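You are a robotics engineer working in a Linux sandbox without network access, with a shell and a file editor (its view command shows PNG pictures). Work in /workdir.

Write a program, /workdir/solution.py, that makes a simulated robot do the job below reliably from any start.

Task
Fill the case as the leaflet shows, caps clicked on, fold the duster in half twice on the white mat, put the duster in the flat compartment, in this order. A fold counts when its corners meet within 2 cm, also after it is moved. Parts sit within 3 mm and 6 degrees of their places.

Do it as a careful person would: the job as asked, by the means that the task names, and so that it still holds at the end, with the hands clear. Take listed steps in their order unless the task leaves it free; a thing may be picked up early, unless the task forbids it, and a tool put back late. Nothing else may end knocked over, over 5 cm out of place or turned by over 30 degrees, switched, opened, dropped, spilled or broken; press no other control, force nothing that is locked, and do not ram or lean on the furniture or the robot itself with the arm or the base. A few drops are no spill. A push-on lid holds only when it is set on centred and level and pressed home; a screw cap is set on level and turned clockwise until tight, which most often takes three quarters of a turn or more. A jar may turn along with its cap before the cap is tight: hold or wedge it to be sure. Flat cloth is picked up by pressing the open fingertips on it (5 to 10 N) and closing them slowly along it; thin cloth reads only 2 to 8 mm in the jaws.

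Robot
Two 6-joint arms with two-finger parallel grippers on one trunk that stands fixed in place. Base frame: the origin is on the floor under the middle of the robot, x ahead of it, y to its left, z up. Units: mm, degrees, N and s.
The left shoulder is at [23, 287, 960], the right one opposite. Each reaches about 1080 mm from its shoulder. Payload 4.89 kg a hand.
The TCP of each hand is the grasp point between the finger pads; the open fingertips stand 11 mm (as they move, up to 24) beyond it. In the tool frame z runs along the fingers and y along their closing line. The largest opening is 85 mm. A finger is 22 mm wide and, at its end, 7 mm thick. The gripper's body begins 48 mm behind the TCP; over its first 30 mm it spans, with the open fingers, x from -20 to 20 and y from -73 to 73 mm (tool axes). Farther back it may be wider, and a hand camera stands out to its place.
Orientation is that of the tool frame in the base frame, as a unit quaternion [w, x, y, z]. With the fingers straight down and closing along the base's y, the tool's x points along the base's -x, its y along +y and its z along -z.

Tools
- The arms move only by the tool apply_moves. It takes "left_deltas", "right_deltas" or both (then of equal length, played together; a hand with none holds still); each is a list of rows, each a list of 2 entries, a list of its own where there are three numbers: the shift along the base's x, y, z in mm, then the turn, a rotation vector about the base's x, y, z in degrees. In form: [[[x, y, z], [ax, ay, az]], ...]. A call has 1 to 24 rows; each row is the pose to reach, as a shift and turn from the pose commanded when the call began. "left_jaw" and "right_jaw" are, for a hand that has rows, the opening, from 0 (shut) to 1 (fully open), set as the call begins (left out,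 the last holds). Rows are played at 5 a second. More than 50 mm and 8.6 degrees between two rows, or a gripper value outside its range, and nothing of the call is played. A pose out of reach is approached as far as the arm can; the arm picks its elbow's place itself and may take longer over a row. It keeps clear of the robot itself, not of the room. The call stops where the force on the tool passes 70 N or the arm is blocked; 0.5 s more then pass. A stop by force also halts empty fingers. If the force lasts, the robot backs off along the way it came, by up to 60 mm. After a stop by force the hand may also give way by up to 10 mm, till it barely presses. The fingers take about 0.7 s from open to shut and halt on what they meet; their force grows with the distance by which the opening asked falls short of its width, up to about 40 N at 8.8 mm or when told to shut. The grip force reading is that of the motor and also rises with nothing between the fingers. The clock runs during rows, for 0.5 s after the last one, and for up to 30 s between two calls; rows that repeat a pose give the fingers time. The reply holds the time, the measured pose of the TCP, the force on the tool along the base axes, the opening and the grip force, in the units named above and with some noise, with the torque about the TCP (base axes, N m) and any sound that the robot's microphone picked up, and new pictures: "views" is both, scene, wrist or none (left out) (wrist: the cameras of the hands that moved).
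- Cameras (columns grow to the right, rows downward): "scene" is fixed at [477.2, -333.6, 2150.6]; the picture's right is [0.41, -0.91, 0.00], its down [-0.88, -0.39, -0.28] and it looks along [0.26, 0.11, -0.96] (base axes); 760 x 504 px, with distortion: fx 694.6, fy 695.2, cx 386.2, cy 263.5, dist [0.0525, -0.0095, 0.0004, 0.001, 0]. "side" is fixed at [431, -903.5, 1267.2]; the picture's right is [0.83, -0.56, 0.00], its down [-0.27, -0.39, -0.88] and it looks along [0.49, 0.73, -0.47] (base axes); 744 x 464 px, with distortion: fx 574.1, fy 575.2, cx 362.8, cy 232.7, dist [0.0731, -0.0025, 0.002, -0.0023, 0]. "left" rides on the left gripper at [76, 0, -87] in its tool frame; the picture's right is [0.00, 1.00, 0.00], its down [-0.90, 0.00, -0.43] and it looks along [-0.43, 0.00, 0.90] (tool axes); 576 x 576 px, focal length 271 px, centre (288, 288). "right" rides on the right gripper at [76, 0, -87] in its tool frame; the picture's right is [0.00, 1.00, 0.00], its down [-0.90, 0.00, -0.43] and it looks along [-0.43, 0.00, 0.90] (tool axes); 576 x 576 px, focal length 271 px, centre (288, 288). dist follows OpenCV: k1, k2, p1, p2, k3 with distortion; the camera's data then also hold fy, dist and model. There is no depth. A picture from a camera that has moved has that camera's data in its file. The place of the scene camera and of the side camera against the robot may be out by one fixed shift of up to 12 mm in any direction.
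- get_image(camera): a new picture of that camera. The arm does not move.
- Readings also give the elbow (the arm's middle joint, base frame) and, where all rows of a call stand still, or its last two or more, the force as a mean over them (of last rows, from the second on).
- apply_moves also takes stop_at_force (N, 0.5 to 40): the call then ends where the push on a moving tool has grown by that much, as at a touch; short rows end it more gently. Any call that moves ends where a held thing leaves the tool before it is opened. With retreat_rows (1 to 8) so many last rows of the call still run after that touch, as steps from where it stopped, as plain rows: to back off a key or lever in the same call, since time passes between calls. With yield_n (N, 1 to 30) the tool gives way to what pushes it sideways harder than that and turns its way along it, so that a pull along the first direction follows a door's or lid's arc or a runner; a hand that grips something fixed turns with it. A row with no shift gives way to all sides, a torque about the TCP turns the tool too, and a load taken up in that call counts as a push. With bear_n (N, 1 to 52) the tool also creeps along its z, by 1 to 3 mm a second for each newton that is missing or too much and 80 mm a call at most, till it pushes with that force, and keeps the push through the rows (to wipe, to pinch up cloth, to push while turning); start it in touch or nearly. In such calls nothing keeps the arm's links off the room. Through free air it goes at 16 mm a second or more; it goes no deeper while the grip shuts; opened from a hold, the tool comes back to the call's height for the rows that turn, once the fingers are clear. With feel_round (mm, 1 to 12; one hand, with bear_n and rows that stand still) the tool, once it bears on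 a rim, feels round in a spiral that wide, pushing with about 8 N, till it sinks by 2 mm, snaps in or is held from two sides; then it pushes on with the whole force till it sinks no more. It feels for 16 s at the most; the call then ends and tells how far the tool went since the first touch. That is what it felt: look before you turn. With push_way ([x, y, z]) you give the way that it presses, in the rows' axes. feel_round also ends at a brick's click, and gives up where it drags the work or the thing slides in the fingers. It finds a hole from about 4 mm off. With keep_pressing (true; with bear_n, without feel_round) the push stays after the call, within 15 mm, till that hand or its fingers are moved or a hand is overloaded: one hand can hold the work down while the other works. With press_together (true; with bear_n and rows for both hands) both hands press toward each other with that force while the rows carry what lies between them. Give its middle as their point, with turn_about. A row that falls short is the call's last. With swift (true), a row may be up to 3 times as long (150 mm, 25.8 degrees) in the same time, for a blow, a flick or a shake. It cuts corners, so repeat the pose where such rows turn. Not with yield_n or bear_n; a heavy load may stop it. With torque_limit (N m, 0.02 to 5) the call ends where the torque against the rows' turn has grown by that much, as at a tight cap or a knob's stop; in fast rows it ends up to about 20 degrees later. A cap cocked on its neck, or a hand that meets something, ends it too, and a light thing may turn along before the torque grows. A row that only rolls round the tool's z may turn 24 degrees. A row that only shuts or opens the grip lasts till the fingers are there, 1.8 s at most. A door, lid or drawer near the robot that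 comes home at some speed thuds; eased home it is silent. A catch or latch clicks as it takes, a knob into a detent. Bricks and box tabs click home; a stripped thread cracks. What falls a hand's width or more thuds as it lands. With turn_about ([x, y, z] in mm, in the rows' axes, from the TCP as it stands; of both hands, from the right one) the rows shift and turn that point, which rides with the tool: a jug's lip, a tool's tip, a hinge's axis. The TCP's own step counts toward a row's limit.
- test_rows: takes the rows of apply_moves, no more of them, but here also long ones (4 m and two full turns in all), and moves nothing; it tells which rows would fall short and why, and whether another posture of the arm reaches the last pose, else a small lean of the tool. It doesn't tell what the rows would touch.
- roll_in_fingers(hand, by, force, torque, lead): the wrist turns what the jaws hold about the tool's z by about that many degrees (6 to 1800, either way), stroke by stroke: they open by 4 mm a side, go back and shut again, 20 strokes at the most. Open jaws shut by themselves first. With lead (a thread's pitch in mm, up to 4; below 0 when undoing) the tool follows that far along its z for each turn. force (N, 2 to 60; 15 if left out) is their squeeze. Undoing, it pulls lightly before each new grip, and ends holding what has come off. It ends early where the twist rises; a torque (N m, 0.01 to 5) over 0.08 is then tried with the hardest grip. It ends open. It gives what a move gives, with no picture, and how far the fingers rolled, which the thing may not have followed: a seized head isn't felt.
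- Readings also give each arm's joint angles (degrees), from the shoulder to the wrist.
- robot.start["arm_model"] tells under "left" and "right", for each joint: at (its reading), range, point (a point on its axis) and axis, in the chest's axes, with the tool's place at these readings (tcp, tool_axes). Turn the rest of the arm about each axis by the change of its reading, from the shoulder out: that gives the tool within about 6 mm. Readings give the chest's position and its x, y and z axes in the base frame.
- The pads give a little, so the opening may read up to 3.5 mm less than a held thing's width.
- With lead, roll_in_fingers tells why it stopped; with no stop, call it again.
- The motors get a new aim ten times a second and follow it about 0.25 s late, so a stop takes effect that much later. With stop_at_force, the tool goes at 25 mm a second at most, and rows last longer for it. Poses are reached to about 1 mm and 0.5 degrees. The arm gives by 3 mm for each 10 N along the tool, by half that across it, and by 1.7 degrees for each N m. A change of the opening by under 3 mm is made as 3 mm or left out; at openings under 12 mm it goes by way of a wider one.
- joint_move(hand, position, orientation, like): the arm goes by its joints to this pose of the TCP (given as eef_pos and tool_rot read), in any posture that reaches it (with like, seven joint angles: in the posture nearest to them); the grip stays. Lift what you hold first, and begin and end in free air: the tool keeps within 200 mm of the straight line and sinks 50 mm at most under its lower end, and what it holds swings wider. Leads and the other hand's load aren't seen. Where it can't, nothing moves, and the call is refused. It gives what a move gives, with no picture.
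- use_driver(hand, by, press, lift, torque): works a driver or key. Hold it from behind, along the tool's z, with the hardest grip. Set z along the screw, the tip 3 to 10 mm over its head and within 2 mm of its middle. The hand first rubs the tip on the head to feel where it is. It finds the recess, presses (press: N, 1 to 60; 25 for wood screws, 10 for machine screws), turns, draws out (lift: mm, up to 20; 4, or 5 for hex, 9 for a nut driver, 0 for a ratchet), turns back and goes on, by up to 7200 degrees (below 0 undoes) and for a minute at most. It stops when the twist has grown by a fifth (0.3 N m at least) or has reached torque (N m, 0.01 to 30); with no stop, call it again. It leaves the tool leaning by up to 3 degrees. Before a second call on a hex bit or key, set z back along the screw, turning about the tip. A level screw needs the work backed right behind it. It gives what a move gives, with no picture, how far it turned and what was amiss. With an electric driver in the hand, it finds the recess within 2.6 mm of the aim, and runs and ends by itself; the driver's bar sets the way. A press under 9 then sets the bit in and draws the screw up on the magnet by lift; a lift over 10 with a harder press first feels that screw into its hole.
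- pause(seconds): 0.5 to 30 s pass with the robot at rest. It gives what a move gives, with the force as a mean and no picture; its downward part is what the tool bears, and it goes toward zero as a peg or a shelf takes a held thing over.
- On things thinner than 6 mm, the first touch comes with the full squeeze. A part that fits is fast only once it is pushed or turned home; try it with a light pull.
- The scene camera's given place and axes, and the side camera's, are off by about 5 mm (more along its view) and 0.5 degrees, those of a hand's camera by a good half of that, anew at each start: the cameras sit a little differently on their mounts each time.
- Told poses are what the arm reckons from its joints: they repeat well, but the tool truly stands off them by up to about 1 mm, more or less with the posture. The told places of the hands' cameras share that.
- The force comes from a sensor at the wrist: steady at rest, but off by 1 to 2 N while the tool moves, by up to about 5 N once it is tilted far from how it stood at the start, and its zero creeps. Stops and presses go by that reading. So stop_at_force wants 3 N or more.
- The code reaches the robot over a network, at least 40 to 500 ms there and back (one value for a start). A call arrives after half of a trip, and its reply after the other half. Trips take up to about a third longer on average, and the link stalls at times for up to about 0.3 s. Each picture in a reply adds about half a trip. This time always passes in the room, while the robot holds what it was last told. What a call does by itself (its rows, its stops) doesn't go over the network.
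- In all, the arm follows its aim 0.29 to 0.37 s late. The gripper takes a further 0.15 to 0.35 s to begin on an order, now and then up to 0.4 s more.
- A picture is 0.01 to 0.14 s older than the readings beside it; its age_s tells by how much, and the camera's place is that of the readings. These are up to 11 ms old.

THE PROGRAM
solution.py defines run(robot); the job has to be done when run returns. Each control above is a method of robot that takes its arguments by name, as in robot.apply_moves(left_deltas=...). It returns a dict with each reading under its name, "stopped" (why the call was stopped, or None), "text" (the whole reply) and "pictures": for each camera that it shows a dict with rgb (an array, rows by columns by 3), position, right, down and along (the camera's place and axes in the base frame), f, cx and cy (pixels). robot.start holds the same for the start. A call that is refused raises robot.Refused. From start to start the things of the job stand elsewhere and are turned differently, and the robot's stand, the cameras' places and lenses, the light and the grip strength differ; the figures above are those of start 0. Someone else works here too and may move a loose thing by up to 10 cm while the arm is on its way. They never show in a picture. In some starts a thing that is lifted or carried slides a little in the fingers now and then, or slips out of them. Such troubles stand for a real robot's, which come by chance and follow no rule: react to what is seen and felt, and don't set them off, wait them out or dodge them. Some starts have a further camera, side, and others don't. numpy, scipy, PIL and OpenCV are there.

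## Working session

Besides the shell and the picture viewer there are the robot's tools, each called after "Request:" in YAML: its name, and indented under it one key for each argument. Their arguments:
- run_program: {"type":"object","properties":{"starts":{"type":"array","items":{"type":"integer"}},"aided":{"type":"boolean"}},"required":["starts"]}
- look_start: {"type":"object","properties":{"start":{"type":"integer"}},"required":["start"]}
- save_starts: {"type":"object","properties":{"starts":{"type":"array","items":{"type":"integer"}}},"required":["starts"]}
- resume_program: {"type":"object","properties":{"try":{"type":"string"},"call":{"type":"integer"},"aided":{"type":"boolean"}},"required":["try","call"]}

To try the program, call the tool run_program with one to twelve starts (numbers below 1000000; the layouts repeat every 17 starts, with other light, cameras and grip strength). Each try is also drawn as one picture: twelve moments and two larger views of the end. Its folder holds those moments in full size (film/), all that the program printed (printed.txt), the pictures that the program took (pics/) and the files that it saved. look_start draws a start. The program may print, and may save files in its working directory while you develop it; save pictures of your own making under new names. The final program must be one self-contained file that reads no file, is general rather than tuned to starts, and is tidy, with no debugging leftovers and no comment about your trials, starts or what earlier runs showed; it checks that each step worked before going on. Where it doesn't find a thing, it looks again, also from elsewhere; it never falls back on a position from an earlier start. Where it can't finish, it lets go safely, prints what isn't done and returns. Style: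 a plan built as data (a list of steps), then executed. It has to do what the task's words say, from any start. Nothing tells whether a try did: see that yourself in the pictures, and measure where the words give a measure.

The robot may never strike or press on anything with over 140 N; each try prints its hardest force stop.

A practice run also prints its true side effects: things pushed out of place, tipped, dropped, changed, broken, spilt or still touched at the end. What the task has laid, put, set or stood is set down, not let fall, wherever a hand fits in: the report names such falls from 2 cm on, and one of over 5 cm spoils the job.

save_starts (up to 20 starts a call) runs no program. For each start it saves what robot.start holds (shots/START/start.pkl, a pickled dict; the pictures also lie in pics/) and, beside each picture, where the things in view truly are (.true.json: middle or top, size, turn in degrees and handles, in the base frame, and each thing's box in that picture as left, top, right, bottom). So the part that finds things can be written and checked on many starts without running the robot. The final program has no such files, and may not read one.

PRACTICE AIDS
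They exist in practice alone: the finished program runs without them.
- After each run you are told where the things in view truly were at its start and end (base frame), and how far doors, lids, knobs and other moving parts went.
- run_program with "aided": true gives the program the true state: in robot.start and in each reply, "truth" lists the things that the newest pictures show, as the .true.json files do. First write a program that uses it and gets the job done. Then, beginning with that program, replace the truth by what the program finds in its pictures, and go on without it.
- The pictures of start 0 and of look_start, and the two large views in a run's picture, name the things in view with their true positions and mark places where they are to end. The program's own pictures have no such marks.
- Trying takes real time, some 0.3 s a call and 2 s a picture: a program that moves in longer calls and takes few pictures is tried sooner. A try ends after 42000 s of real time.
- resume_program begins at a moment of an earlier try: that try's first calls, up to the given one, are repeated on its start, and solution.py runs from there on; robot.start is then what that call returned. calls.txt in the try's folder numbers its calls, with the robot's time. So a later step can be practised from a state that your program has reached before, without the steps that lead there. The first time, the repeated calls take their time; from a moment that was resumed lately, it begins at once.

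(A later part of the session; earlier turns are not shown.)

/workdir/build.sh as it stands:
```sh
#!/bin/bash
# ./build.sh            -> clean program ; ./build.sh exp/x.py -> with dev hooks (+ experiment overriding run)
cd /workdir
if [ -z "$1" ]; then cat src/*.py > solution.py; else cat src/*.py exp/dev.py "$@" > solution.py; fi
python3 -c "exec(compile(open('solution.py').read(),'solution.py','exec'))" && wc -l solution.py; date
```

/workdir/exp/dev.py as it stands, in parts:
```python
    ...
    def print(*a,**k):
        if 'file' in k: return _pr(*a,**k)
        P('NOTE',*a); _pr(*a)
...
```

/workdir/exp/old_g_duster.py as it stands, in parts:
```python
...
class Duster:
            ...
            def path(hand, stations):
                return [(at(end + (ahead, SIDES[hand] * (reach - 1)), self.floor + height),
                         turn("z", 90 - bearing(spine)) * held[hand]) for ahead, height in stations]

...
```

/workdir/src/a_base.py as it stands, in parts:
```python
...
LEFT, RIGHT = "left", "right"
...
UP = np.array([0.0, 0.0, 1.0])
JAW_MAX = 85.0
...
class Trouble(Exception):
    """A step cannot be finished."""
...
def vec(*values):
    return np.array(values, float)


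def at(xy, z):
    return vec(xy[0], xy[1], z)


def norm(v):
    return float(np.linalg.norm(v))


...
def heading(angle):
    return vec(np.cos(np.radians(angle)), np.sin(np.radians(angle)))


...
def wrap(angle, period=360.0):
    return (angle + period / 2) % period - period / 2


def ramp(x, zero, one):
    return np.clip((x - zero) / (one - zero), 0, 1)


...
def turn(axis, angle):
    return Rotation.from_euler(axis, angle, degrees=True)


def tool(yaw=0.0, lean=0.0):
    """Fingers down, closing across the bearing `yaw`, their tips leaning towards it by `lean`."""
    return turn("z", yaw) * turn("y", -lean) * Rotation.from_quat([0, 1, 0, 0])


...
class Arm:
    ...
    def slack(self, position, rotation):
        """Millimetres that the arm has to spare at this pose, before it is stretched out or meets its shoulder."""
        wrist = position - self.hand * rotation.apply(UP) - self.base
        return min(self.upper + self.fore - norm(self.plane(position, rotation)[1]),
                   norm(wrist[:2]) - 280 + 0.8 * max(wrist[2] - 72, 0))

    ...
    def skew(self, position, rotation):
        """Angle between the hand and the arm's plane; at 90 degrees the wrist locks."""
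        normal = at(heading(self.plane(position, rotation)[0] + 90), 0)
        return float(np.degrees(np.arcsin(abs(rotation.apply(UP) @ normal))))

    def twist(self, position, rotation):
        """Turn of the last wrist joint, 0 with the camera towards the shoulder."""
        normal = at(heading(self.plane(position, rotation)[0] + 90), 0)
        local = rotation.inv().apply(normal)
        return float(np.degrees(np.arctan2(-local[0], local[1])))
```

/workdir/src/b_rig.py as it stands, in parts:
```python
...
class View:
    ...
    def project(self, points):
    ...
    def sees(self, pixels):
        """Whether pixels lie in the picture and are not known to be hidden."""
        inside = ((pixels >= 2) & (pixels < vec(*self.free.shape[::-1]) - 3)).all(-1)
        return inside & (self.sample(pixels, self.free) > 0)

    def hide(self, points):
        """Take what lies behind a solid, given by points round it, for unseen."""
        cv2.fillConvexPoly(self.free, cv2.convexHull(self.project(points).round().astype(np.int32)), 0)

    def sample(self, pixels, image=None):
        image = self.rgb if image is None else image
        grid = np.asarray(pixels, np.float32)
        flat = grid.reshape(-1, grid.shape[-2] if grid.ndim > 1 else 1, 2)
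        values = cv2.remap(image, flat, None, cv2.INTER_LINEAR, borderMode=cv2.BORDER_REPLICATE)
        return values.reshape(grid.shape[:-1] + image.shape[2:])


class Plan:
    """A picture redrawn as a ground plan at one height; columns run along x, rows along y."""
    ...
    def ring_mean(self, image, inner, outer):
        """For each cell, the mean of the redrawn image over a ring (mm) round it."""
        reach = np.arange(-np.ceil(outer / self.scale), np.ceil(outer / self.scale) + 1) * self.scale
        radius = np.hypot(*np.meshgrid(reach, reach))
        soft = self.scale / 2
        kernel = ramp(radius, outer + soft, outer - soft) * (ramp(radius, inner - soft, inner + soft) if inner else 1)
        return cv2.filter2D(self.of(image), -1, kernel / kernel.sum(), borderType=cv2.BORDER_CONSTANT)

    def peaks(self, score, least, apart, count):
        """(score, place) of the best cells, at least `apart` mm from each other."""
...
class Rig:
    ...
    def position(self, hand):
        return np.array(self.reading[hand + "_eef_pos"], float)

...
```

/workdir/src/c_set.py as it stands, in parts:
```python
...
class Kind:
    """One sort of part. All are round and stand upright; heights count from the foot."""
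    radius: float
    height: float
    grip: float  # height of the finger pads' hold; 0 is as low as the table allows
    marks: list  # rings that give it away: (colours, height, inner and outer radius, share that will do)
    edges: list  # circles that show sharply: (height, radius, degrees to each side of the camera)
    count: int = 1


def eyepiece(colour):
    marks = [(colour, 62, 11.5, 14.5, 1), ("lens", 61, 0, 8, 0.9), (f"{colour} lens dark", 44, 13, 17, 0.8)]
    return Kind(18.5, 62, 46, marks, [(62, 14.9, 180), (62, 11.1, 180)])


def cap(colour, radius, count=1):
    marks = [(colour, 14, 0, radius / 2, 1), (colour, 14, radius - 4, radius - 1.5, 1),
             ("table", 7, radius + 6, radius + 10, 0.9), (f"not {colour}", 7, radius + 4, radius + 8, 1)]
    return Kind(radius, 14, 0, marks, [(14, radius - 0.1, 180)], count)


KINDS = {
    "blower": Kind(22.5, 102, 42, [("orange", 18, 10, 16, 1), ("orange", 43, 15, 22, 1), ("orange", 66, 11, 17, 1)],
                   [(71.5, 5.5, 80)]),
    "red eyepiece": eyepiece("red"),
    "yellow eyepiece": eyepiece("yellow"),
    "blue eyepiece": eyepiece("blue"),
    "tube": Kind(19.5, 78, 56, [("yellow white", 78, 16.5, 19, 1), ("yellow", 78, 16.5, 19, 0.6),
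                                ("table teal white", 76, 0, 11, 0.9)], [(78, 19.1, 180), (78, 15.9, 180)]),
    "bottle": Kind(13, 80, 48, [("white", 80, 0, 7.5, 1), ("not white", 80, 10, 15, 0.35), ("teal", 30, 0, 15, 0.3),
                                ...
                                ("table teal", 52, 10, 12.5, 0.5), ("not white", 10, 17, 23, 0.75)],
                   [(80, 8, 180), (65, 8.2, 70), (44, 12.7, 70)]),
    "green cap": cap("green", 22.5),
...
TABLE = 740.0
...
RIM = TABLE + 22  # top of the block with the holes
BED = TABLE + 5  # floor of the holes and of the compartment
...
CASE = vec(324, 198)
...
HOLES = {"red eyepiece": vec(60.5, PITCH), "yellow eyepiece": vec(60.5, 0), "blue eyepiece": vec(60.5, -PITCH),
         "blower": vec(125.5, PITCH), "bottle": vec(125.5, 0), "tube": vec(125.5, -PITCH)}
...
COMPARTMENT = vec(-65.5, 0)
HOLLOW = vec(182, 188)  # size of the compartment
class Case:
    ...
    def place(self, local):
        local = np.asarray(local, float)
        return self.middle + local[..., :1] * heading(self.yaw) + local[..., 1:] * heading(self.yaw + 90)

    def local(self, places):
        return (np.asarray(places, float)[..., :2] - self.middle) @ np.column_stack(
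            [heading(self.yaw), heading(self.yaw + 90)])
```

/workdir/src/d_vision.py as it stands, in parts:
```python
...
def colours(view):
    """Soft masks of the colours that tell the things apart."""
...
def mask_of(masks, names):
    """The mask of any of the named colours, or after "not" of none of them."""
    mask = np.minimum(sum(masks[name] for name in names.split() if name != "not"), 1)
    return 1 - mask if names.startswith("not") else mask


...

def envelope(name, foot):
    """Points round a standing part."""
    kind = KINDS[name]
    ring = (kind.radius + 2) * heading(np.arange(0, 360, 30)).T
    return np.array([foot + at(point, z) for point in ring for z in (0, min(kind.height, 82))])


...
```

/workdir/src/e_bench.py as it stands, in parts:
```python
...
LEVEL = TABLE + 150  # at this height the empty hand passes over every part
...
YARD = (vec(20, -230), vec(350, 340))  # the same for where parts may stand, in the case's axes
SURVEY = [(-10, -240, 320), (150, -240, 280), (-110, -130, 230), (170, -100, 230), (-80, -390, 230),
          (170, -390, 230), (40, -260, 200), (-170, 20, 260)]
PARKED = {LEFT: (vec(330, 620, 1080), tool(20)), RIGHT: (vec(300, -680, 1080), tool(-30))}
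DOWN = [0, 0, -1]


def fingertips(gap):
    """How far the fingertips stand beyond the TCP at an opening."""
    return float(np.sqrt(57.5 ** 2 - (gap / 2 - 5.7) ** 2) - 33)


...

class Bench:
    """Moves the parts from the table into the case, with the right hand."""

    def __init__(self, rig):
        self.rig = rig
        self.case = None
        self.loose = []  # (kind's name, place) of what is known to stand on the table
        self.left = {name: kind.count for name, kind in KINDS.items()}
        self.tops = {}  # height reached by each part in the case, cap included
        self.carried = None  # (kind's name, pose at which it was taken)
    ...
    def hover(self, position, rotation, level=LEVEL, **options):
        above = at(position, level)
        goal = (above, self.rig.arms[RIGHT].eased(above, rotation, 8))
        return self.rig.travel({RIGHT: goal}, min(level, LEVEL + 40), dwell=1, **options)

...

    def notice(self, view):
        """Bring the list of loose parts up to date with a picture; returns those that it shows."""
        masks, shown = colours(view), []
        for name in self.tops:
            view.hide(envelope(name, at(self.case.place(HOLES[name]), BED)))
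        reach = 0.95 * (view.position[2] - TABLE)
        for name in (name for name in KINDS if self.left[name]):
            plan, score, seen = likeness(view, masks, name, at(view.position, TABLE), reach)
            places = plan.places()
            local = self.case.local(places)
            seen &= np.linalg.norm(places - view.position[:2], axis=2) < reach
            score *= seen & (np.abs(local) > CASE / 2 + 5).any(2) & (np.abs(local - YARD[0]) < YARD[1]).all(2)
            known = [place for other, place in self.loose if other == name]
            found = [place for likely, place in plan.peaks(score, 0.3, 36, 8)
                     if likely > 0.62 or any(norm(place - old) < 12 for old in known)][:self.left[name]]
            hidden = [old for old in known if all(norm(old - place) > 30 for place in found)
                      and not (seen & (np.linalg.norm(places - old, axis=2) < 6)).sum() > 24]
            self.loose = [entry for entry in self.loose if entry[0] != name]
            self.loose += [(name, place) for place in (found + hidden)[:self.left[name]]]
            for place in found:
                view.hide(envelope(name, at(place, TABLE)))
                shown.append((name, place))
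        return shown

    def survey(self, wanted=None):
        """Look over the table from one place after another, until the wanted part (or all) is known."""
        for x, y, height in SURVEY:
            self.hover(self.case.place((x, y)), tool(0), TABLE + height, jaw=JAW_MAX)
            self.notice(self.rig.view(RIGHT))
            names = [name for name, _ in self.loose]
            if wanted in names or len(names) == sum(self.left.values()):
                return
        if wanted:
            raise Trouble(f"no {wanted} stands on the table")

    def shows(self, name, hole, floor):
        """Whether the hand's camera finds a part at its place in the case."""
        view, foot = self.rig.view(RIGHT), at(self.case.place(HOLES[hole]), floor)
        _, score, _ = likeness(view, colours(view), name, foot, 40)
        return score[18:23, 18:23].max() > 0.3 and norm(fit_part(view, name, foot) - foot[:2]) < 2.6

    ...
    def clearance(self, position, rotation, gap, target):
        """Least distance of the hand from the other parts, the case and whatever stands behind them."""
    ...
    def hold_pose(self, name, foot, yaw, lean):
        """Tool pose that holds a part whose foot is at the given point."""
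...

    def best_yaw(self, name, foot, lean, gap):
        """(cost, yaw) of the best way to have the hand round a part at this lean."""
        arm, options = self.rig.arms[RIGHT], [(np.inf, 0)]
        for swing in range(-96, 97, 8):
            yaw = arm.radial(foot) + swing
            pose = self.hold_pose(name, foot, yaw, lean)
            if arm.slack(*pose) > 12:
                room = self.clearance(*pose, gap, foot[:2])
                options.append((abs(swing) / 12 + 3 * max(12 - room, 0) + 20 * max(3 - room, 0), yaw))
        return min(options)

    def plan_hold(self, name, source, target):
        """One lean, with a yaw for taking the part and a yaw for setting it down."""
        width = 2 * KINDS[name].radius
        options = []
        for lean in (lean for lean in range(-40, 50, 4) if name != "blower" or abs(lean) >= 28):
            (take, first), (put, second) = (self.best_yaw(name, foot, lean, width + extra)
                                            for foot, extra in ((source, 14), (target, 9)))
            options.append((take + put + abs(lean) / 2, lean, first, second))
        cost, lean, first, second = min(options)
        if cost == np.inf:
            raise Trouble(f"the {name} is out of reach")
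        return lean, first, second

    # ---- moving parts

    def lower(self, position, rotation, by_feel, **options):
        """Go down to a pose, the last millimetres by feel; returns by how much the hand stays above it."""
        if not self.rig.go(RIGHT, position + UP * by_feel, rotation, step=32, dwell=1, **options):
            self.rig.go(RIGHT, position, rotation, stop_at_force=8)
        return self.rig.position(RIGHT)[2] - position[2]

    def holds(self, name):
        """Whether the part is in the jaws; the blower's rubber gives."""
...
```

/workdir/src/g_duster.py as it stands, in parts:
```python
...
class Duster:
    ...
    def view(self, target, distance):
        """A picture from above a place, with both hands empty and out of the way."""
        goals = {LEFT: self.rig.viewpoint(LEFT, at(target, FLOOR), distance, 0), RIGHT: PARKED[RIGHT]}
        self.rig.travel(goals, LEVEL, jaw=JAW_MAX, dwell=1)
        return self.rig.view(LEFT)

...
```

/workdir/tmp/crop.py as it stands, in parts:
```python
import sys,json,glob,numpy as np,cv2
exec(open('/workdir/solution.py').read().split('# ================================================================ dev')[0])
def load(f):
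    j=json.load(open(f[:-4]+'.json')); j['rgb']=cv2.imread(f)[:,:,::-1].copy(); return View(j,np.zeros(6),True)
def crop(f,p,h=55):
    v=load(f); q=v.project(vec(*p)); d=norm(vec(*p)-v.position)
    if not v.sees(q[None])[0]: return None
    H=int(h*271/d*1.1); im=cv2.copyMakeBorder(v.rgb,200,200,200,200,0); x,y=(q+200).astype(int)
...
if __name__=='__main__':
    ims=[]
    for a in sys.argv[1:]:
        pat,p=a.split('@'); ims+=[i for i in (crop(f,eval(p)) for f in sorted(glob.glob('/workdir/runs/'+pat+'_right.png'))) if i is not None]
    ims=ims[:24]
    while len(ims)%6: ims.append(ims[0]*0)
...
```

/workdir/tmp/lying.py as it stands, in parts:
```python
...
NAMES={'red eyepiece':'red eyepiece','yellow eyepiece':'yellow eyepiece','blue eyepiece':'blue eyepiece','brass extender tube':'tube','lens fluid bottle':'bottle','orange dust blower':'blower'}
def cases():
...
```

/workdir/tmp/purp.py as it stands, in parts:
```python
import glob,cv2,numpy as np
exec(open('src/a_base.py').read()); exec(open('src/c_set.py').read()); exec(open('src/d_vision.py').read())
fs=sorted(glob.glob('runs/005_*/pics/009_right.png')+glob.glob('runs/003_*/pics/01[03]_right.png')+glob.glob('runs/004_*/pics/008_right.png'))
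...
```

View /workdir/tmp/m.png

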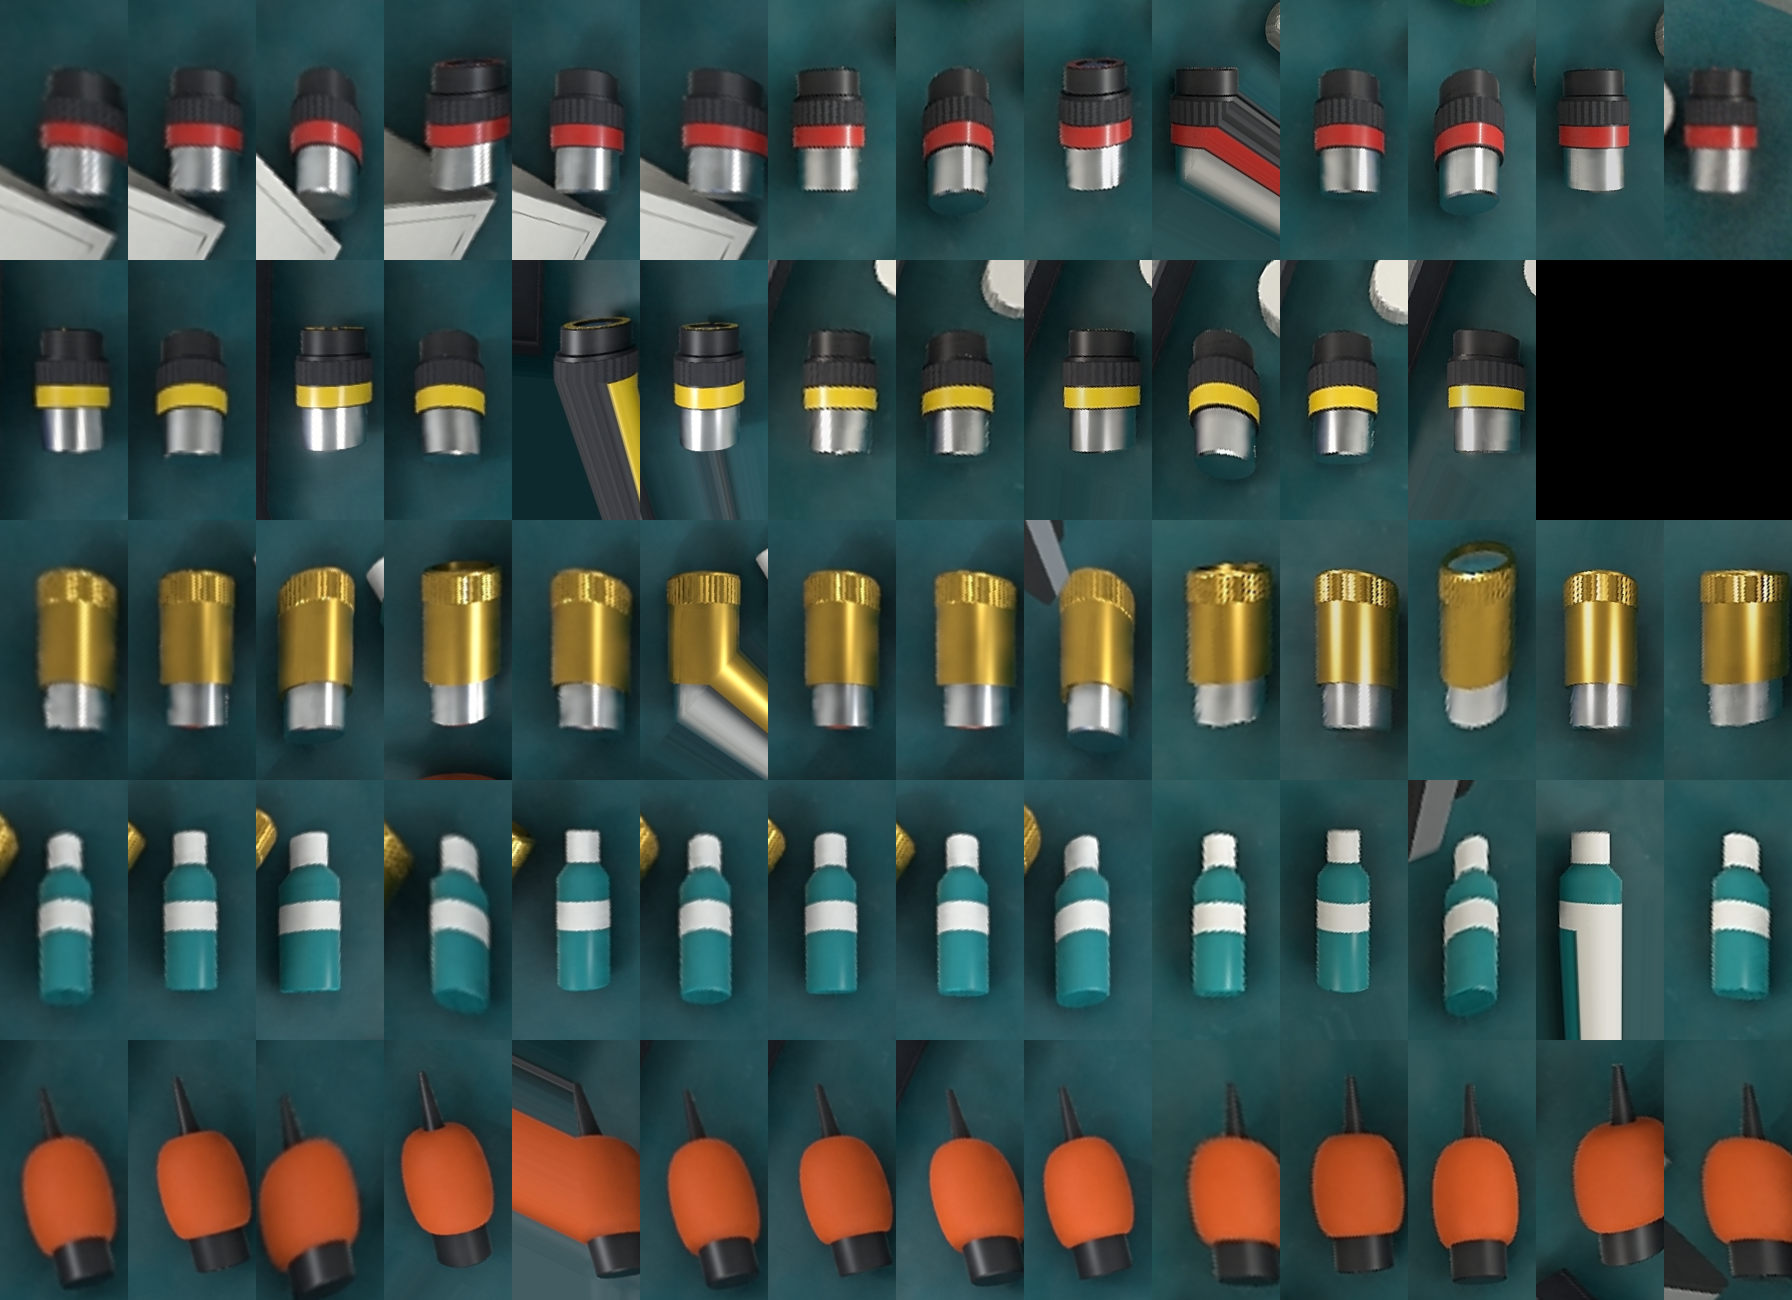

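```bash
cd /workdir && python3 - <<'E'
p='src/c_set.py'; s=open(p).read()
s=s.replace('''    count: int = 1


def eyepiece''','''    bands: list = ()  # what its side shows, the waist first: (colours, from and to which height, radius)
    count: int = 1

    @property
    def waist(self):
        return sum(self.bands[0][1:3]) / 2


def eyepiece''')
s=s.replace('''    return Kind(18.5, 62, 46, marks, [(62, 14.9, 180), (62, 11.1, 180)])''','''    bands = [(colour, 22, 33, 18.5), ("grey", 0, 22, 13), ("dark", 33, 48, 18.5), ("dark", 48, 62, 15.5)]
    return Kind(18.5, 62, 46, marks, [(62, 14.9, 180), (62, 11.1, 180)], bands)''')
s=s.replace("[(14, radius - 0.1, 180)], count)","[(14, radius - 0.1, 180)], count=count)")
s=s.replace('''                   [(71.5, 5.5, 80)]),''','''                   [(71.5, 5.5, 80)],
                   [("orange", 32, 54, 22), ("dark", 0, 16, 14), ("orange", 18, 70, 14), ("dark", 76, 98, 2)]),''')
s=s.replace('''[(78, 19.1, 180), (78, 15.9, 180)]),''','''[(78, 19.1, 180), (78, 15.9, 180)],
                 [("yellow", 22, 60, 18), ("grey", 0, 22, 13), ("yellow", 60, 78, 19)]),''')
s=s.replace('''[(80, 8, 180), (65, 8.2, 70), (44, 12.7, 70)]),''','''[(80, 8, 180), (65, 8.2, 70), (44, 12.7, 70)],
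                   [("white", 30, 45, 13), ("teal", 0, 30, 12), ("teal", 45, 62, 10), ("white", 64, 80, 8)]),''')
open(p,'w').write(s)
p='src/d_vision.py'; s=open(p).read()
s=s.replace('''def envelope(name, foot):''','''def lying_likeness(view, masks, kind, poses):
    """How much it looks as if a part lay at each pose: its waist's x and y, and the bearing of its top."""
    way, score = heading(poses[:, 2]).T[:, None], 1.0
    for names, low, high, radius in kind.bands:
        along, angle = np.mgrid[low + 1:high - 1:4j, -70:70:5j].reshape(2, -1, 1)
        up, aside = radius * heading(angle)
        places = poses[:, None, :2] + way * (along - kind.waist) + way[..., ::-1] * (-1, 1) * aside
        pixels = view.project(np.dstack([places, np.tile(TABLE + kind.radius + up.T, (len(poses), 1))]))
        score = score * (view.sample(pixels, mask_of(masks, names)) * view.sees(pixels)).mean(1)
    return score


def find_lying(view, name):
    """The pose of a part that lies on its side, or None."""
    kind, masks = KINDS[name], colours(view)
    plan = Plan(view, view.position, view.position[2] - TABLE, TABLE + 1.8 * kind.radius, 3.0)
    seeds = plan.peaks(plan.ring_mean(mask_of(masks, kind.bands[0][0]), 0, 5)
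                       * ramp(plan.ring_mean(mask_of(masks, kind.bands[1][0]), 12, 32), 0, 0.08), 0.5, 7, 120)
    poses = np.array([(*place, top) for _, place in seeds for top in range(0, 360, 15)])
    if not seeds:
        return None
    for step in (2.5, 1.2, 0.6):
        best = poses[np.argsort(lying_likeness(view, masks, kind, poses))[-12:]]
        poses = (best[:, None] + step * np.mgrid[-2:3, -2:3, -4:5:2].reshape(3, -1).T).reshape(-1, 3)
    score = lying_likeness(view, masks, kind, poses)
    return poses[score.argmax()], score.max()


def envelope(name, foot):''')
open(p,'w').write(s)
E
./build.sh exp/x_none.py; cat > tmp/lie_test.py <<'E'
import sys; sys.path.insert(0,'/workdir/tmp')
from lying import *
class R: pass
out={}; up=[]; t0=time.time(); n_=0
for f,v,L,case in cases():
    for n in NAMES.values():
        r=find_lying(v,n); n_+=1
        c,a=L.get(n,(None,None)); vis=c is not None and norm(c[:2]-v.position[:2])<0.9*(v.position[2]-TABLE) and v.sees(v.project(c+np.outer([-35,0,35],at(heading(a),0)))).all()
        if r is None:
            if vis: out.setdefault(n,[]).append('MISS')
            continue
        p,s=r
        if c is not None:
            w=c[:2]+heading(a)*(KINDS[n].waist-KINDS[n].height/2); e=p[:2]-w
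            if norm(e)<15 or vis: out.setdefault(n,[]).append('%.2f(%d,%d,%d)%s'%(s,round(e@heading(a)),round(e@heading(a+90)),wrap(p[2]-a),'' if vis else '~')); continue
        if s>0.08: out.setdefault('false '+n,[]).append('%.2f'%s)
    b=Bench(None); b.case=case
    for n,p in b.notice(v):
        for m,(c,a) in L.items():
            if norm(p-c[:2])<35: up.append((m,n))
for k,x in sorted(out.items()): print(k,' '.join(x))
import collections; print(collections.Counter(up),(time.time()-t0)/n_)
E
python3 tmp/lie_test.py
```

```text
1881 solution.py
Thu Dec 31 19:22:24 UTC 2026
blower 0.81(0,-2,13) 0.92(0,-3,13) 0.71(0,1,11) 0.93(0,-2,13) 0.55(8,-16,-170) 0.69(-1,-3,13) 0.61(-2,1,10) 0.96(-1,-3,13) 0.71(1,-2,13) 0.95(-1,-1,12) 0.86(0,-3,3) 0.96(0,-3,6) 0.92(0,-2,3) 0.93(0,-2,6) 0.98(0,-2,5) 0.70(-1,-3,4) 0.94(2,-2,4) 0.74(1,-1,4) 0.71(0,-3,5)~ 1.00(2,-2,6) 0.82(2,-1,3) 1.00(2,-1,5)
bottle 0.48(0,-1,0) 0.54(0,0,0) 0.50(0,-1,1) 0.41(-1,-1,0) 0.77(0,-1,0) 0.52(-1,-1,0) 0.57(0,-1,0) 0.67(0,-1,0) 0.39(0,0,1) 0.51(-1,-2,0) 0.48(-1,-1,0) 0.55(0,-2,0) 0.04(-1,2,-6)~ 0.58(-1,-1,0) 0.47(-1,-1,0) 0.67(-1,-3,2) 0.57(-1,-2,0) 0.56(0,-2,0) 0.77(1,-1,0) 0.57(2,-1,0) 0.70(0,-1,0) 0.63(1,-2,0) 0.56(1,-1,0) 0.75(1,-2,0)
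false blower 0.18 0.10 0.39
false blue eyepiece 0.13 0.16 0.10 0.13 0.13 0.16 0.12 0.08 0.14 0.12 0.10 0.09
false red eyepiece 0.16 0.17 0.15 0.16 0.14
false tube 0.10 0.20 0.09 0.09
false yellow eyepiece 0.14 0.08 0.15 0.25 0.21 0.10 0.14 0.16 0.10 0.10 0.15 0.15
red eyepiece 0.86(3,-2,-5) 0.92(2,0,0) 0.88(3,0,-2) 0.76(0,-1,3) 0.88(2,-1,-4)~ 0.96(1,0,-1) 0.90(2,-1,-5) 0.79(1,0,0) 0.79(2,-1,0) 0.63(2,-1,-1) 0.77(1,-1,1) 0.75(1,0,1) 0.87(0,1,0) 0.83(0,3,0) 0.66(2,2,-4) 0.58(1,6,-10) 0.98(0,3,0) 0.60(0,2,-1)
tube 0.80(1,-2,-2) 0.83(0,-1,0) 0.81(1,-1,1) 0.70(1,-2,0) 0.81(0,-2,-2) 0.74(0,-2,-1) 0.90(0,-2,-1) 0.40(-1,-7,-13) 0.74(0,1,-2) 0.79(1,1,-3) 0.61(-1,1,0) 0.62(0,1,0) 0.76(0,0,-4) 0.65(2,0,0) 0.81(1,-1,-1) 0.85(1,-1,0) 0.78(1,0,0) 0.89(1,-2,0) 0.81(1,-2,0)~ 0.89(2,-1,-2) 0.75(2,0,0)
yellow eyepiece 0.76(1,-2,2) 0.83(1,0,1) 0.91(1,-3,-2) 0.86(0,-3,1) 0.85(1,0,0) 0.72(0,0,0) 0.79(0,-2,-2) 0.74(1,0,2) 0.82(2,-1,-3) 0.87(0,-1,-1) 0.82(1,-1,-1) 0.72(0,0,0) 1.00(1,0,-2)
Counter({('blower', 'blower'): 13, ('bottle', 'bottle'): 10, ('bottle', 'teal cap'): 4}) 0.230983034769694
```

```bash
cd /workdir && cat > tmp/lie_false.py <<'E'
import sys,glob; sys.path.insert(0,'/workdir/tmp')
from crop import *
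from multiprocessing import Pool
def one(f):
    v=load(f); o=[]
    if v.position[2]<900 or v.axes[2,2]>-0.5: return o
    for n in KINDS:
        if KINDS[n].bands:
            r=find_lying(v,n)
            if r and r[1]>0.24: o.append((n,round(r[1],2),round(np.degrees(np.arctan(norm(r[0][:2]-v.position[:2])/(v.position[2]-770)))),f.split('runs/')[1]))
    return o
fs=[f for d in ('064_start34','064_start37','064_start42','064_start46','056_start3','056_start8','056_start10','009_start17','009_start31') for f in sorted(glob.glob('/workdir/runs/'+d+'/pics/*_right.png'))[:22]]
print(len(fs),[x for x in sorted(sum(Pool(4).map(one,fs),[]))])
E
nproc; OMP_NUM_THREADS=1 timeout 560 python3 tmp/lie_false.py | sed 's/_start/_/g; s/_right.png//g; s/pics\///g' | cut -c1-3000
```

```text
2
198 [('blower', np.float32(0.24), 35, '056_8/004'), ('blower', np.float32(0.24), 44, '056_8/034'), ('blower', np.float32(0.25), 18, '056_3/050'), ('blower', np.float32(0.25), 19, '064_37/045'), ('blower', np.float32(0.25), 21, '056_8/017'), ('blower', np.float32(0.25), 28, '064_37/004'), ('blower', np.float32(0.26), 18, '064_37/038'), ('blower', np.float32(0.26), 24, '064_37/029'), ('blower', np.float32(0.26), 27, '064_37/000'), ('blower', np.float32(0.26), 38, '064_34/053'), ('blower', np.float32(0.27), 32, '056_3/040'), ('blower', np.float32(0.27), 33, '064_42/025'), ('blower', np.float32(0.27), 38, '009_17/055'), ('blower', np.float32(0.27), 45, '064_42/034'), ('blower', np.float32(0.28), 24, '056_3/030'), ('blower', np.float32(0.28), 27, '056_3/004'), ('blower', np.float32(0.28), 39, '056_10/000'), ('blower', np.float32(0.28), 54, '064_42/055'), ('blower', np.float32(0.29), 19, '056_3/056'), ('blower', np.float32(0.29), 34, '056_8/032'), ('blower', np.float32(0.29), 35, '064_46/054'), ('blower',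 np.float32(0.29), 37, '064_42/014'), ('blower', np.float32(0.3), 31, '056_8/025'), ('blower', np.float32(0.3), 34, '064_42/049'), ('blower', np.float32(0.31), 32, '064_37/014'), ('blower', np.float32(0.31), 35, '064_42/032'), ('blower', np.float32(0.31), 36, '064_46/004'), ('blower', np.float32(0.31), 48, '064_42/058'), ('blower', np.float32(0.32), 34, '056_8/051'), ('blower', np.float32(0.33), 34, '056_3/058'), ('blower', np.float32(0.33), 40, '056_3/009'), ('blower', np.float32(0.34), 27, '064_42/070'), ('blower', np.float32(0.34), 32, '056_3/014'), ('blower', np.float32(0.35), 37, '056_10/069'), ('blower', np.float32(0.35), 39, '064_34/067'), ('blower', np.float32(0.35), 43, '064_37/009'), ('blower', np.float32(0.35), 51, '064_37/007'), ('blower', np.float32(0.36), 27, '064_42/019'), ('blower', np.float32(0.36), 27, '064_42/071'), ('blower', np.float32(0.37), 30, '056_8/060'), ('blower', np.float32(0.37), 35, '064_37/047'), ('blower', np.float32(0.37), 38, '009_31/067'), ('blower', np.float32(0.37), 38, '064_46/068'), ('blower', np.float32(0.39), 51, '056_3/007'), ('blower', np.float32(0.4), 30, '009_17/064'), ('blower', np.float32(0.4), 40, '064_37/061'), ('blower', np.float32(0.41), 38, '064_46/028'), ('blower', np.float32(0.42), 55, '056_8/057'), ('blower', np.float32(0.44), 36, '064_42/067'), ('blower', np.float32(0.45), 38, '056_3/072'), ('blower', np.float32(0.47), 28, '056_8/019'), ('blower', np.float32(0.49), 30, '064_34/070'), ('blower', np.float32(0.5), 30, '064_34/071'), ('blower', np.float32(0.54), 40, '009_17/072'), ('blower', np.float32(0.59), 35, '056_8/067'), ('blue eyepiece', np.float32(0.25), 29, '056_10/093'), ('blue eyepiece', np.float32(0.25), 52, '064_34/037'), ('blue eyepiece', np.float32(0.28), 51, '056_10/095'), ('blue eyepiece', np.float32(0.3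), 37, '064_34/000'), ('blue eyepiece', np.float32(0.31), 20, '009_17/087'), ('blue eyepiece', np.float32(0.31), 51, '056_10/086'), ('blue eyepiece', np.float32(0.54), 27, '009_31/076
```

```bash
cd /workdir && sed -i 's/o.append((n,round(r\[1\],2),/o.append((n,round(float(r[1]),2),/; s/r\[1\]>0.24/r[1]>0.36/' tmp/lie_false.py && sed -i 's/Pool(4)/Pool(2)/' tmp/lie_false.py && OMP_NUM_THREADS=1 timeout 560 python3 tmp/lie_false.py | sed "s/_start/_/g; s/_right.png//g; s/pics\///g; s/'//g; s/, /,/g" | cut -c1-3500
```

```text
198 [(blower,0.36,27,064_42/071),(blower,0.37,30,056_8/060),(blower,0.37,35,064_37/047),(blower,0.37,38,009_31/067),(blower,0.37,38,064_46/068),(blower,0.39,51,056_3/007),(blower,0.4,30,009_17/064),(blower,0.4,40,064_37/061),(blower,0.41,38,064_46/028),(blower,0.42,55,056_8/057),(blower,0.44,36,064_42/067),(blower,0.45,38,056_3/072),(blower,0.47,28,056_8/019),(blower,0.49,30,064_34/070),(blower,0.5,30,064_34/071),(blower,0.54,40,009_17/072),(blower,0.59,35,056_8/067),(blue eyepiece,0.54,27,009_31/076),(blue eyepiece,0.55,26,064_42/079),(blue eyepiece,0.56,28,056_8/086),(blue eyepiece,0.57,27,064_37/077),(blue eyepiece,0.59,26,056_10/078),(blue eyepiece,0.59,28,064_34/079),(blue eyepiece,0.59,28,064_37/070),(blue eyepiece,0.61,27,064_46/077),(blue eyepiece,0.61,28,009_17/081),(blue eyepiece,0.61,28,056_3/081),(blue eyepiece,0.61,29,064_37/097),(bottle,0.41,31,056_10/040),(bottle,0.43,33,064_37/038),(bottle,0.44,32,056_3/050),(tube,0.38,38,056_10/093),(tube,0.42,25,064_42/070),(tube,0.42,25,064_42/071),(tube,0.42,28,064_46/092),(tube,0.46,28,064_34/034),(tube,0.46,34,056_10/083),(tube,0.47,42,056_3/075),(tube,0.48,29,009_17/035),(tube,0.48,38,056_3/040),(tube,0.49,43,064_37/064),(tube,0.51,35,064_37/103),(tube,0.51,35,064_42/087),(tube,0.51,51,064_46/054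),(tube,0.52,35,064_34/085),(tube,0.53,42,064_37/091),(tube,0.55,30,064_34/070),(tube,0.55,30,064_34/071),(tube,0.55,35,009_17/087),(tube,0.58,35,056_3/087),(tube,0.58,35,064_46/083),(tube,0.62,41,064_42/049),(tube,0.62,42,056_8/051),(tube,0.74,55,009_31/053),(tube,0.76,39,064_34/043),(tube,0.79,48,009_31/059),(tube,0.79,48,009_31/067),(tube,0.8,31,009_31/025),(tube,0.8,39,009_17/045),(tube,0.8,44,056_3/058),(tube,0.8,46,056_10/056),(tube,0.8,47,056_10/062),(tube,0.8,48,056_10/069),(tube,0.8,48,064_34/060),(tube,0.8,50,064_34/067),(tube,0.81,30,064_42/025),(tube,0.81,41,064_34/051),(tube,0.81,43,064_37/047),(tube,0.81,48,056_3/072),(tube,0.81,48,064_37/053),(tube,0.81,49,009_17/062),(tube,0.81,49,064_37/061),(tube,0.81,50,009_17/072),(tube,0.82,31,056_8/025),(tube,0.82,47,056_3/065),(tube,0.82,47,064_46/061),(tube,0.82,47,064_46/068),(tube,0.85,27,064_46/028),(tube,0.85,28,056_10/023),(tube,0.85,41,009_17/052),(tube,0.88,28,064_37/023),(tube,0.89,28,056_3/023),(tube,0.99,47,064_34/028),(tube,1.0,48,009_17/029),(yellow eyepiece,0.41,30,009_31/076),(yellow eyepiece,0.43,33,056_8/086),(yellow eyepiece,0.48,46,064_37/023),(yellow eyepiece,0.49,16,056_3/096),(yellow eyepiece,0.5,30,064_42/079),(yellow eyepiece,0.51,46,056_3/023),(yellow eyepiece,0.52,50,009_31/025),(yellow eyepiece,0.55,43,056_10/023),(yellow eyepiece,0.55,47,064_46/028),(yellow eyepiece,0.59,49,056_8/025),(yellow eyepiece,0.61,48,064_42/025),(yellow eyepiece,0.62,26,064_46/092)]
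```

```bash
cd /workdir && cp src/e_bench.py exp/old8_e_bench.py && python3 - <<'E'
p='src/c_set.py'; s=open(p).read()
s=s.replace('''[("orange", 32, 54, 22), ("dark", 0, 16, 14), ("orange", 18, 70, 14), ("dark", 76, 98, 2)]),''','''[("orange", 18, 68, 17), ("dark", 0, 8, 14), ("dark", 8, 16, 14), ("dark", 78, 98, 2)]),''')
s=s.replace('''    def local(self, places):
        return (np.asarray(places, float)[..., :2] - self.middle) @ np.column_stack(
            [heading(self.yaw), heading(self.yaw + 90)])
''','''    def local(self, places):
        return (np.asarray(places, float)[..., :2] - self.middle) @ np.column_stack(
            [heading(self.yaw), heading(self.yaw + 90)])

    def ground(self, place):
        """The point of the table, or of the case, that lies beneath a place."""
        local = self.local(place)
        if (np.abs(local - COMPARTMENT) < HOLLOW / 2).all():
            return at(place, BED)
        return at(place, RIM if (np.abs(local) < CASE / 2).all() else TABLE)
''')
open(p,'w').write(s)

p='src/d_vision.py'; s=open(p).read()
a=s.index("def find_lying("); b=s.index("def envelope(")
s=s[:a]+'''def find_lying(view, name, least):
    """(place of its waist, bearing of its top) for a part that lies on its side, or None."""
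    kind, masks = KINDS[name], colours(view)
    if not kind.bands:
        return None
    plan = Plan(view, view.position, view.position[2] - TABLE, TABLE + 1.8 * kind.radius, 3.0)
    waist, foot = (mask_of(masks, band[0]) for band in kind.bands[:2])
    seeds = plan.peaks(plan.ring_mean(waist, 0, 5) * ramp(plan.ring_mean(foot, 12, 36), 0, 0.05), 0.5, 7, 300)
    if not seeds:
        return None
    poses = np.array([(*place, top) for _, place in seeds for top in range(0, 360, 15)])
    for step in (2.5, 1.2, 0.6):
        best = poses[np.argsort(lying_likeness(view, masks, kind, poses))[-12:]]
        poses = (best[:, None] + step * np.mgrid[-2:3, -2:3, -4:5:2].reshape(3, -1).T).reshape(-1, 3)
    score = lying_likeness(view, masks, kind, poses)
    *place, top = poses[score.argmax()]
    return (vec(*place), top) if score.max() > least else None


'''+s[b:]
open(p,'w').write(s)

p='src/e_bench.py'; s=open(p).read()
s=s.replace('''DOWN = [0, 0, -1]
''','''DOWN = [0, 0, -1]
TIPPING = 55.0  # lean of the hand that takes a lying part so as to tip it upright
''')
s=s.replace('''class Bench:
''','''def waist_pose(name, ground, yaw, lean, roll=0.0):
    """Tool pose that holds a part by its waist, which lies above a point and along `yaw`; None if no finger fits."""
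    radius, rotation = KINDS[name].radius, turn("z", yaw) * turn("x", roll) * tool(0, lean)
    along = rotation.apply(UP)
    depth = (radius - 2 - vec(11, radius + 14) @ np.sin(np.radians(np.abs([lean, roll])))) / -along[2]
    position = ground + UP * radius + along * (min(depth, 10) - fingertips(2 * radius))
    return (position, rotation) if depth > 2 else None


class Bench:
''')
s=s.replace('''    def notice(self, view):
        """Bring the list of loose parts up to date with a picture; returns those that it shows."""
        masks, shown = colours(view), []
        for name in self.tops:
            view.hide(envelope(name, at(self.case.place(HOLES[name]), BED)))
''','''    def view(self):
        """A picture from the hand, without the parts that are in the case."""
        view = self.rig.view(RIGHT)
        for name in self.tops:
            view.hide(envelope(name, at(self.case.place(HOLES[name]), BED)))
        return view

    def notice(self, view):
        """Bring the list of loose parts up to date with a picture; returns those that it shows."""
        masks, shown = colours(view), []
''')
s=s.replace('''            score *= seen & (np.abs(local) > CASE / 2 + 5).any(2) & (np.abs(local - YARD[0]) < YARD[1]).all(2)
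''','''            level = (np.abs(local) > CASE / 2 + 5).any(2) | (np.abs(local - COMPARTMENT) < HOLLOW / 2).all(2)
            score *= seen & level & (np.abs(local - YARD[0]) < YARD[1]).all(2)
''')
s=s.replace('''until the wanted part (or all) is known."""
        for x, y, height in SURVEY:
            self.hover(self.case.place((x, y)), tool(0), TABLE + height, jaw=JAW_MAX)
            self.notice(self.rig.view(RIGHT))
''','''until the wanted part (or all) is known to stand."""
        for x, y, height in SURVEY:
            self.hover(self.case.place((x, y)), tool(0), TABLE + height, jaw=JAW_MAX)
            view = self.view()
            lying = wanted and find_lying(view, wanted, 0.3)
            if lying:
                radial = self.rig.arms[RIGHT].radial(lying[0])
                self.hover(lying[0] + heading(radial) * 50, tool(radial), LEVEL + 30)
                lying = find_lying(self.view(), wanted, 0.42)
            if lying:
                self.stand_up(wanted, *lying)
            else:
                self.notice(view)
''')
a=s.index("    def best_yaw("); b=s.index("    def plan_hold(")
s=s[:a]+'''    def strain(self, pose, gap, target):
        """The cost of a pose for want of room; infinite where the arm does not get there."""
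        arm = self.rig.arms[RIGHT]
        if not pose or arm.slack(*pose) <= 12 or abs(arm.twist(*pose)) > 166 or arm.skew(*pose) > 62:
            return np.inf
        room = self.clearance(*pose, gap, target[:2])
        return 3 * max(12 - room, 0) + 20 * max(3 - room, 0)

    def best_yaw(self, name, foot, lean, gap):
        """(cost, yaw) of the best way to have the hand round a part at this lean."""
        radial = self.rig.arms[RIGHT].radial(foot)
        return min((abs(swing) / 12 + self.strain(self.hold_pose(name, foot, radial + swing, lean), gap, foot),
                    radial + swing) for swing in range(-96, 97, 8))

'''+s[b:]
s=s.replace('''    # ---- moving parts
''','''    def plan_righting(self, name, place, top):
        """The poses that fetch a lying part, lay it in the compartment, take it at a slant, and stand it on a spot."""
        kind, arm, gap = KINDS[name], self.rig.arms[RIGHT], 2 * KINDS[name].radius + 14
        source, bed = self.case.ground(place), at(self.case.place(COMPARTMENT), BED)
        spots = [self.case.place((x, y)) for x in range(-100, 101, 50) for y in range(-170, -371, -50)]
        spot = max(spots, key=lambda spot: min([80] + [norm(spot - other) for _, other in self.loose])
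                   - abs(norm(spot - arm.base[:2]) - 650) / 20)
        up = at(spot, TABLE + kind.waist - kind.radius)

        def easiest(options):
            cost, *chosen = min(options, key=lambda option: option[0])
            if cost == np.inf:
                raise Trouble(f"the {name} lies out of reach")
            return chosen

        side, lean, roll = easiest(
            (abs(lean) / 2 + abs(roll) + self.strain(waist_pose(name, source, top + side, lean, roll), gap, source),
             side, lean, roll) for side in (0, 180) for lean in range(-48, 49, 8) for roll in range(-24, 25, 4))
        pairs = ((waist_pose(name, bed, yaw + side, lean), waist_pose(name, bed, yaw, -TIPPING))
                 for yaw in range(0, 360, 10))
        lay, slant = easiest((sum(self.strain(pose, gap, bed) - min(arm.slack(*pose), 60) / 10 for pose in pair), *pair)
                             for pair in pairs)
        upright = (waist_pose(name, up, arm.radial(spot) + swing, -TIPPING) for swing in range(-96, 97, 8))
        return waist_pose(name, source, top + side, lean, roll), lay, slant, stand, spot

    # ---- moving parts
''')
open(p,'w').write(s)
E
```

```text
(no output)
```

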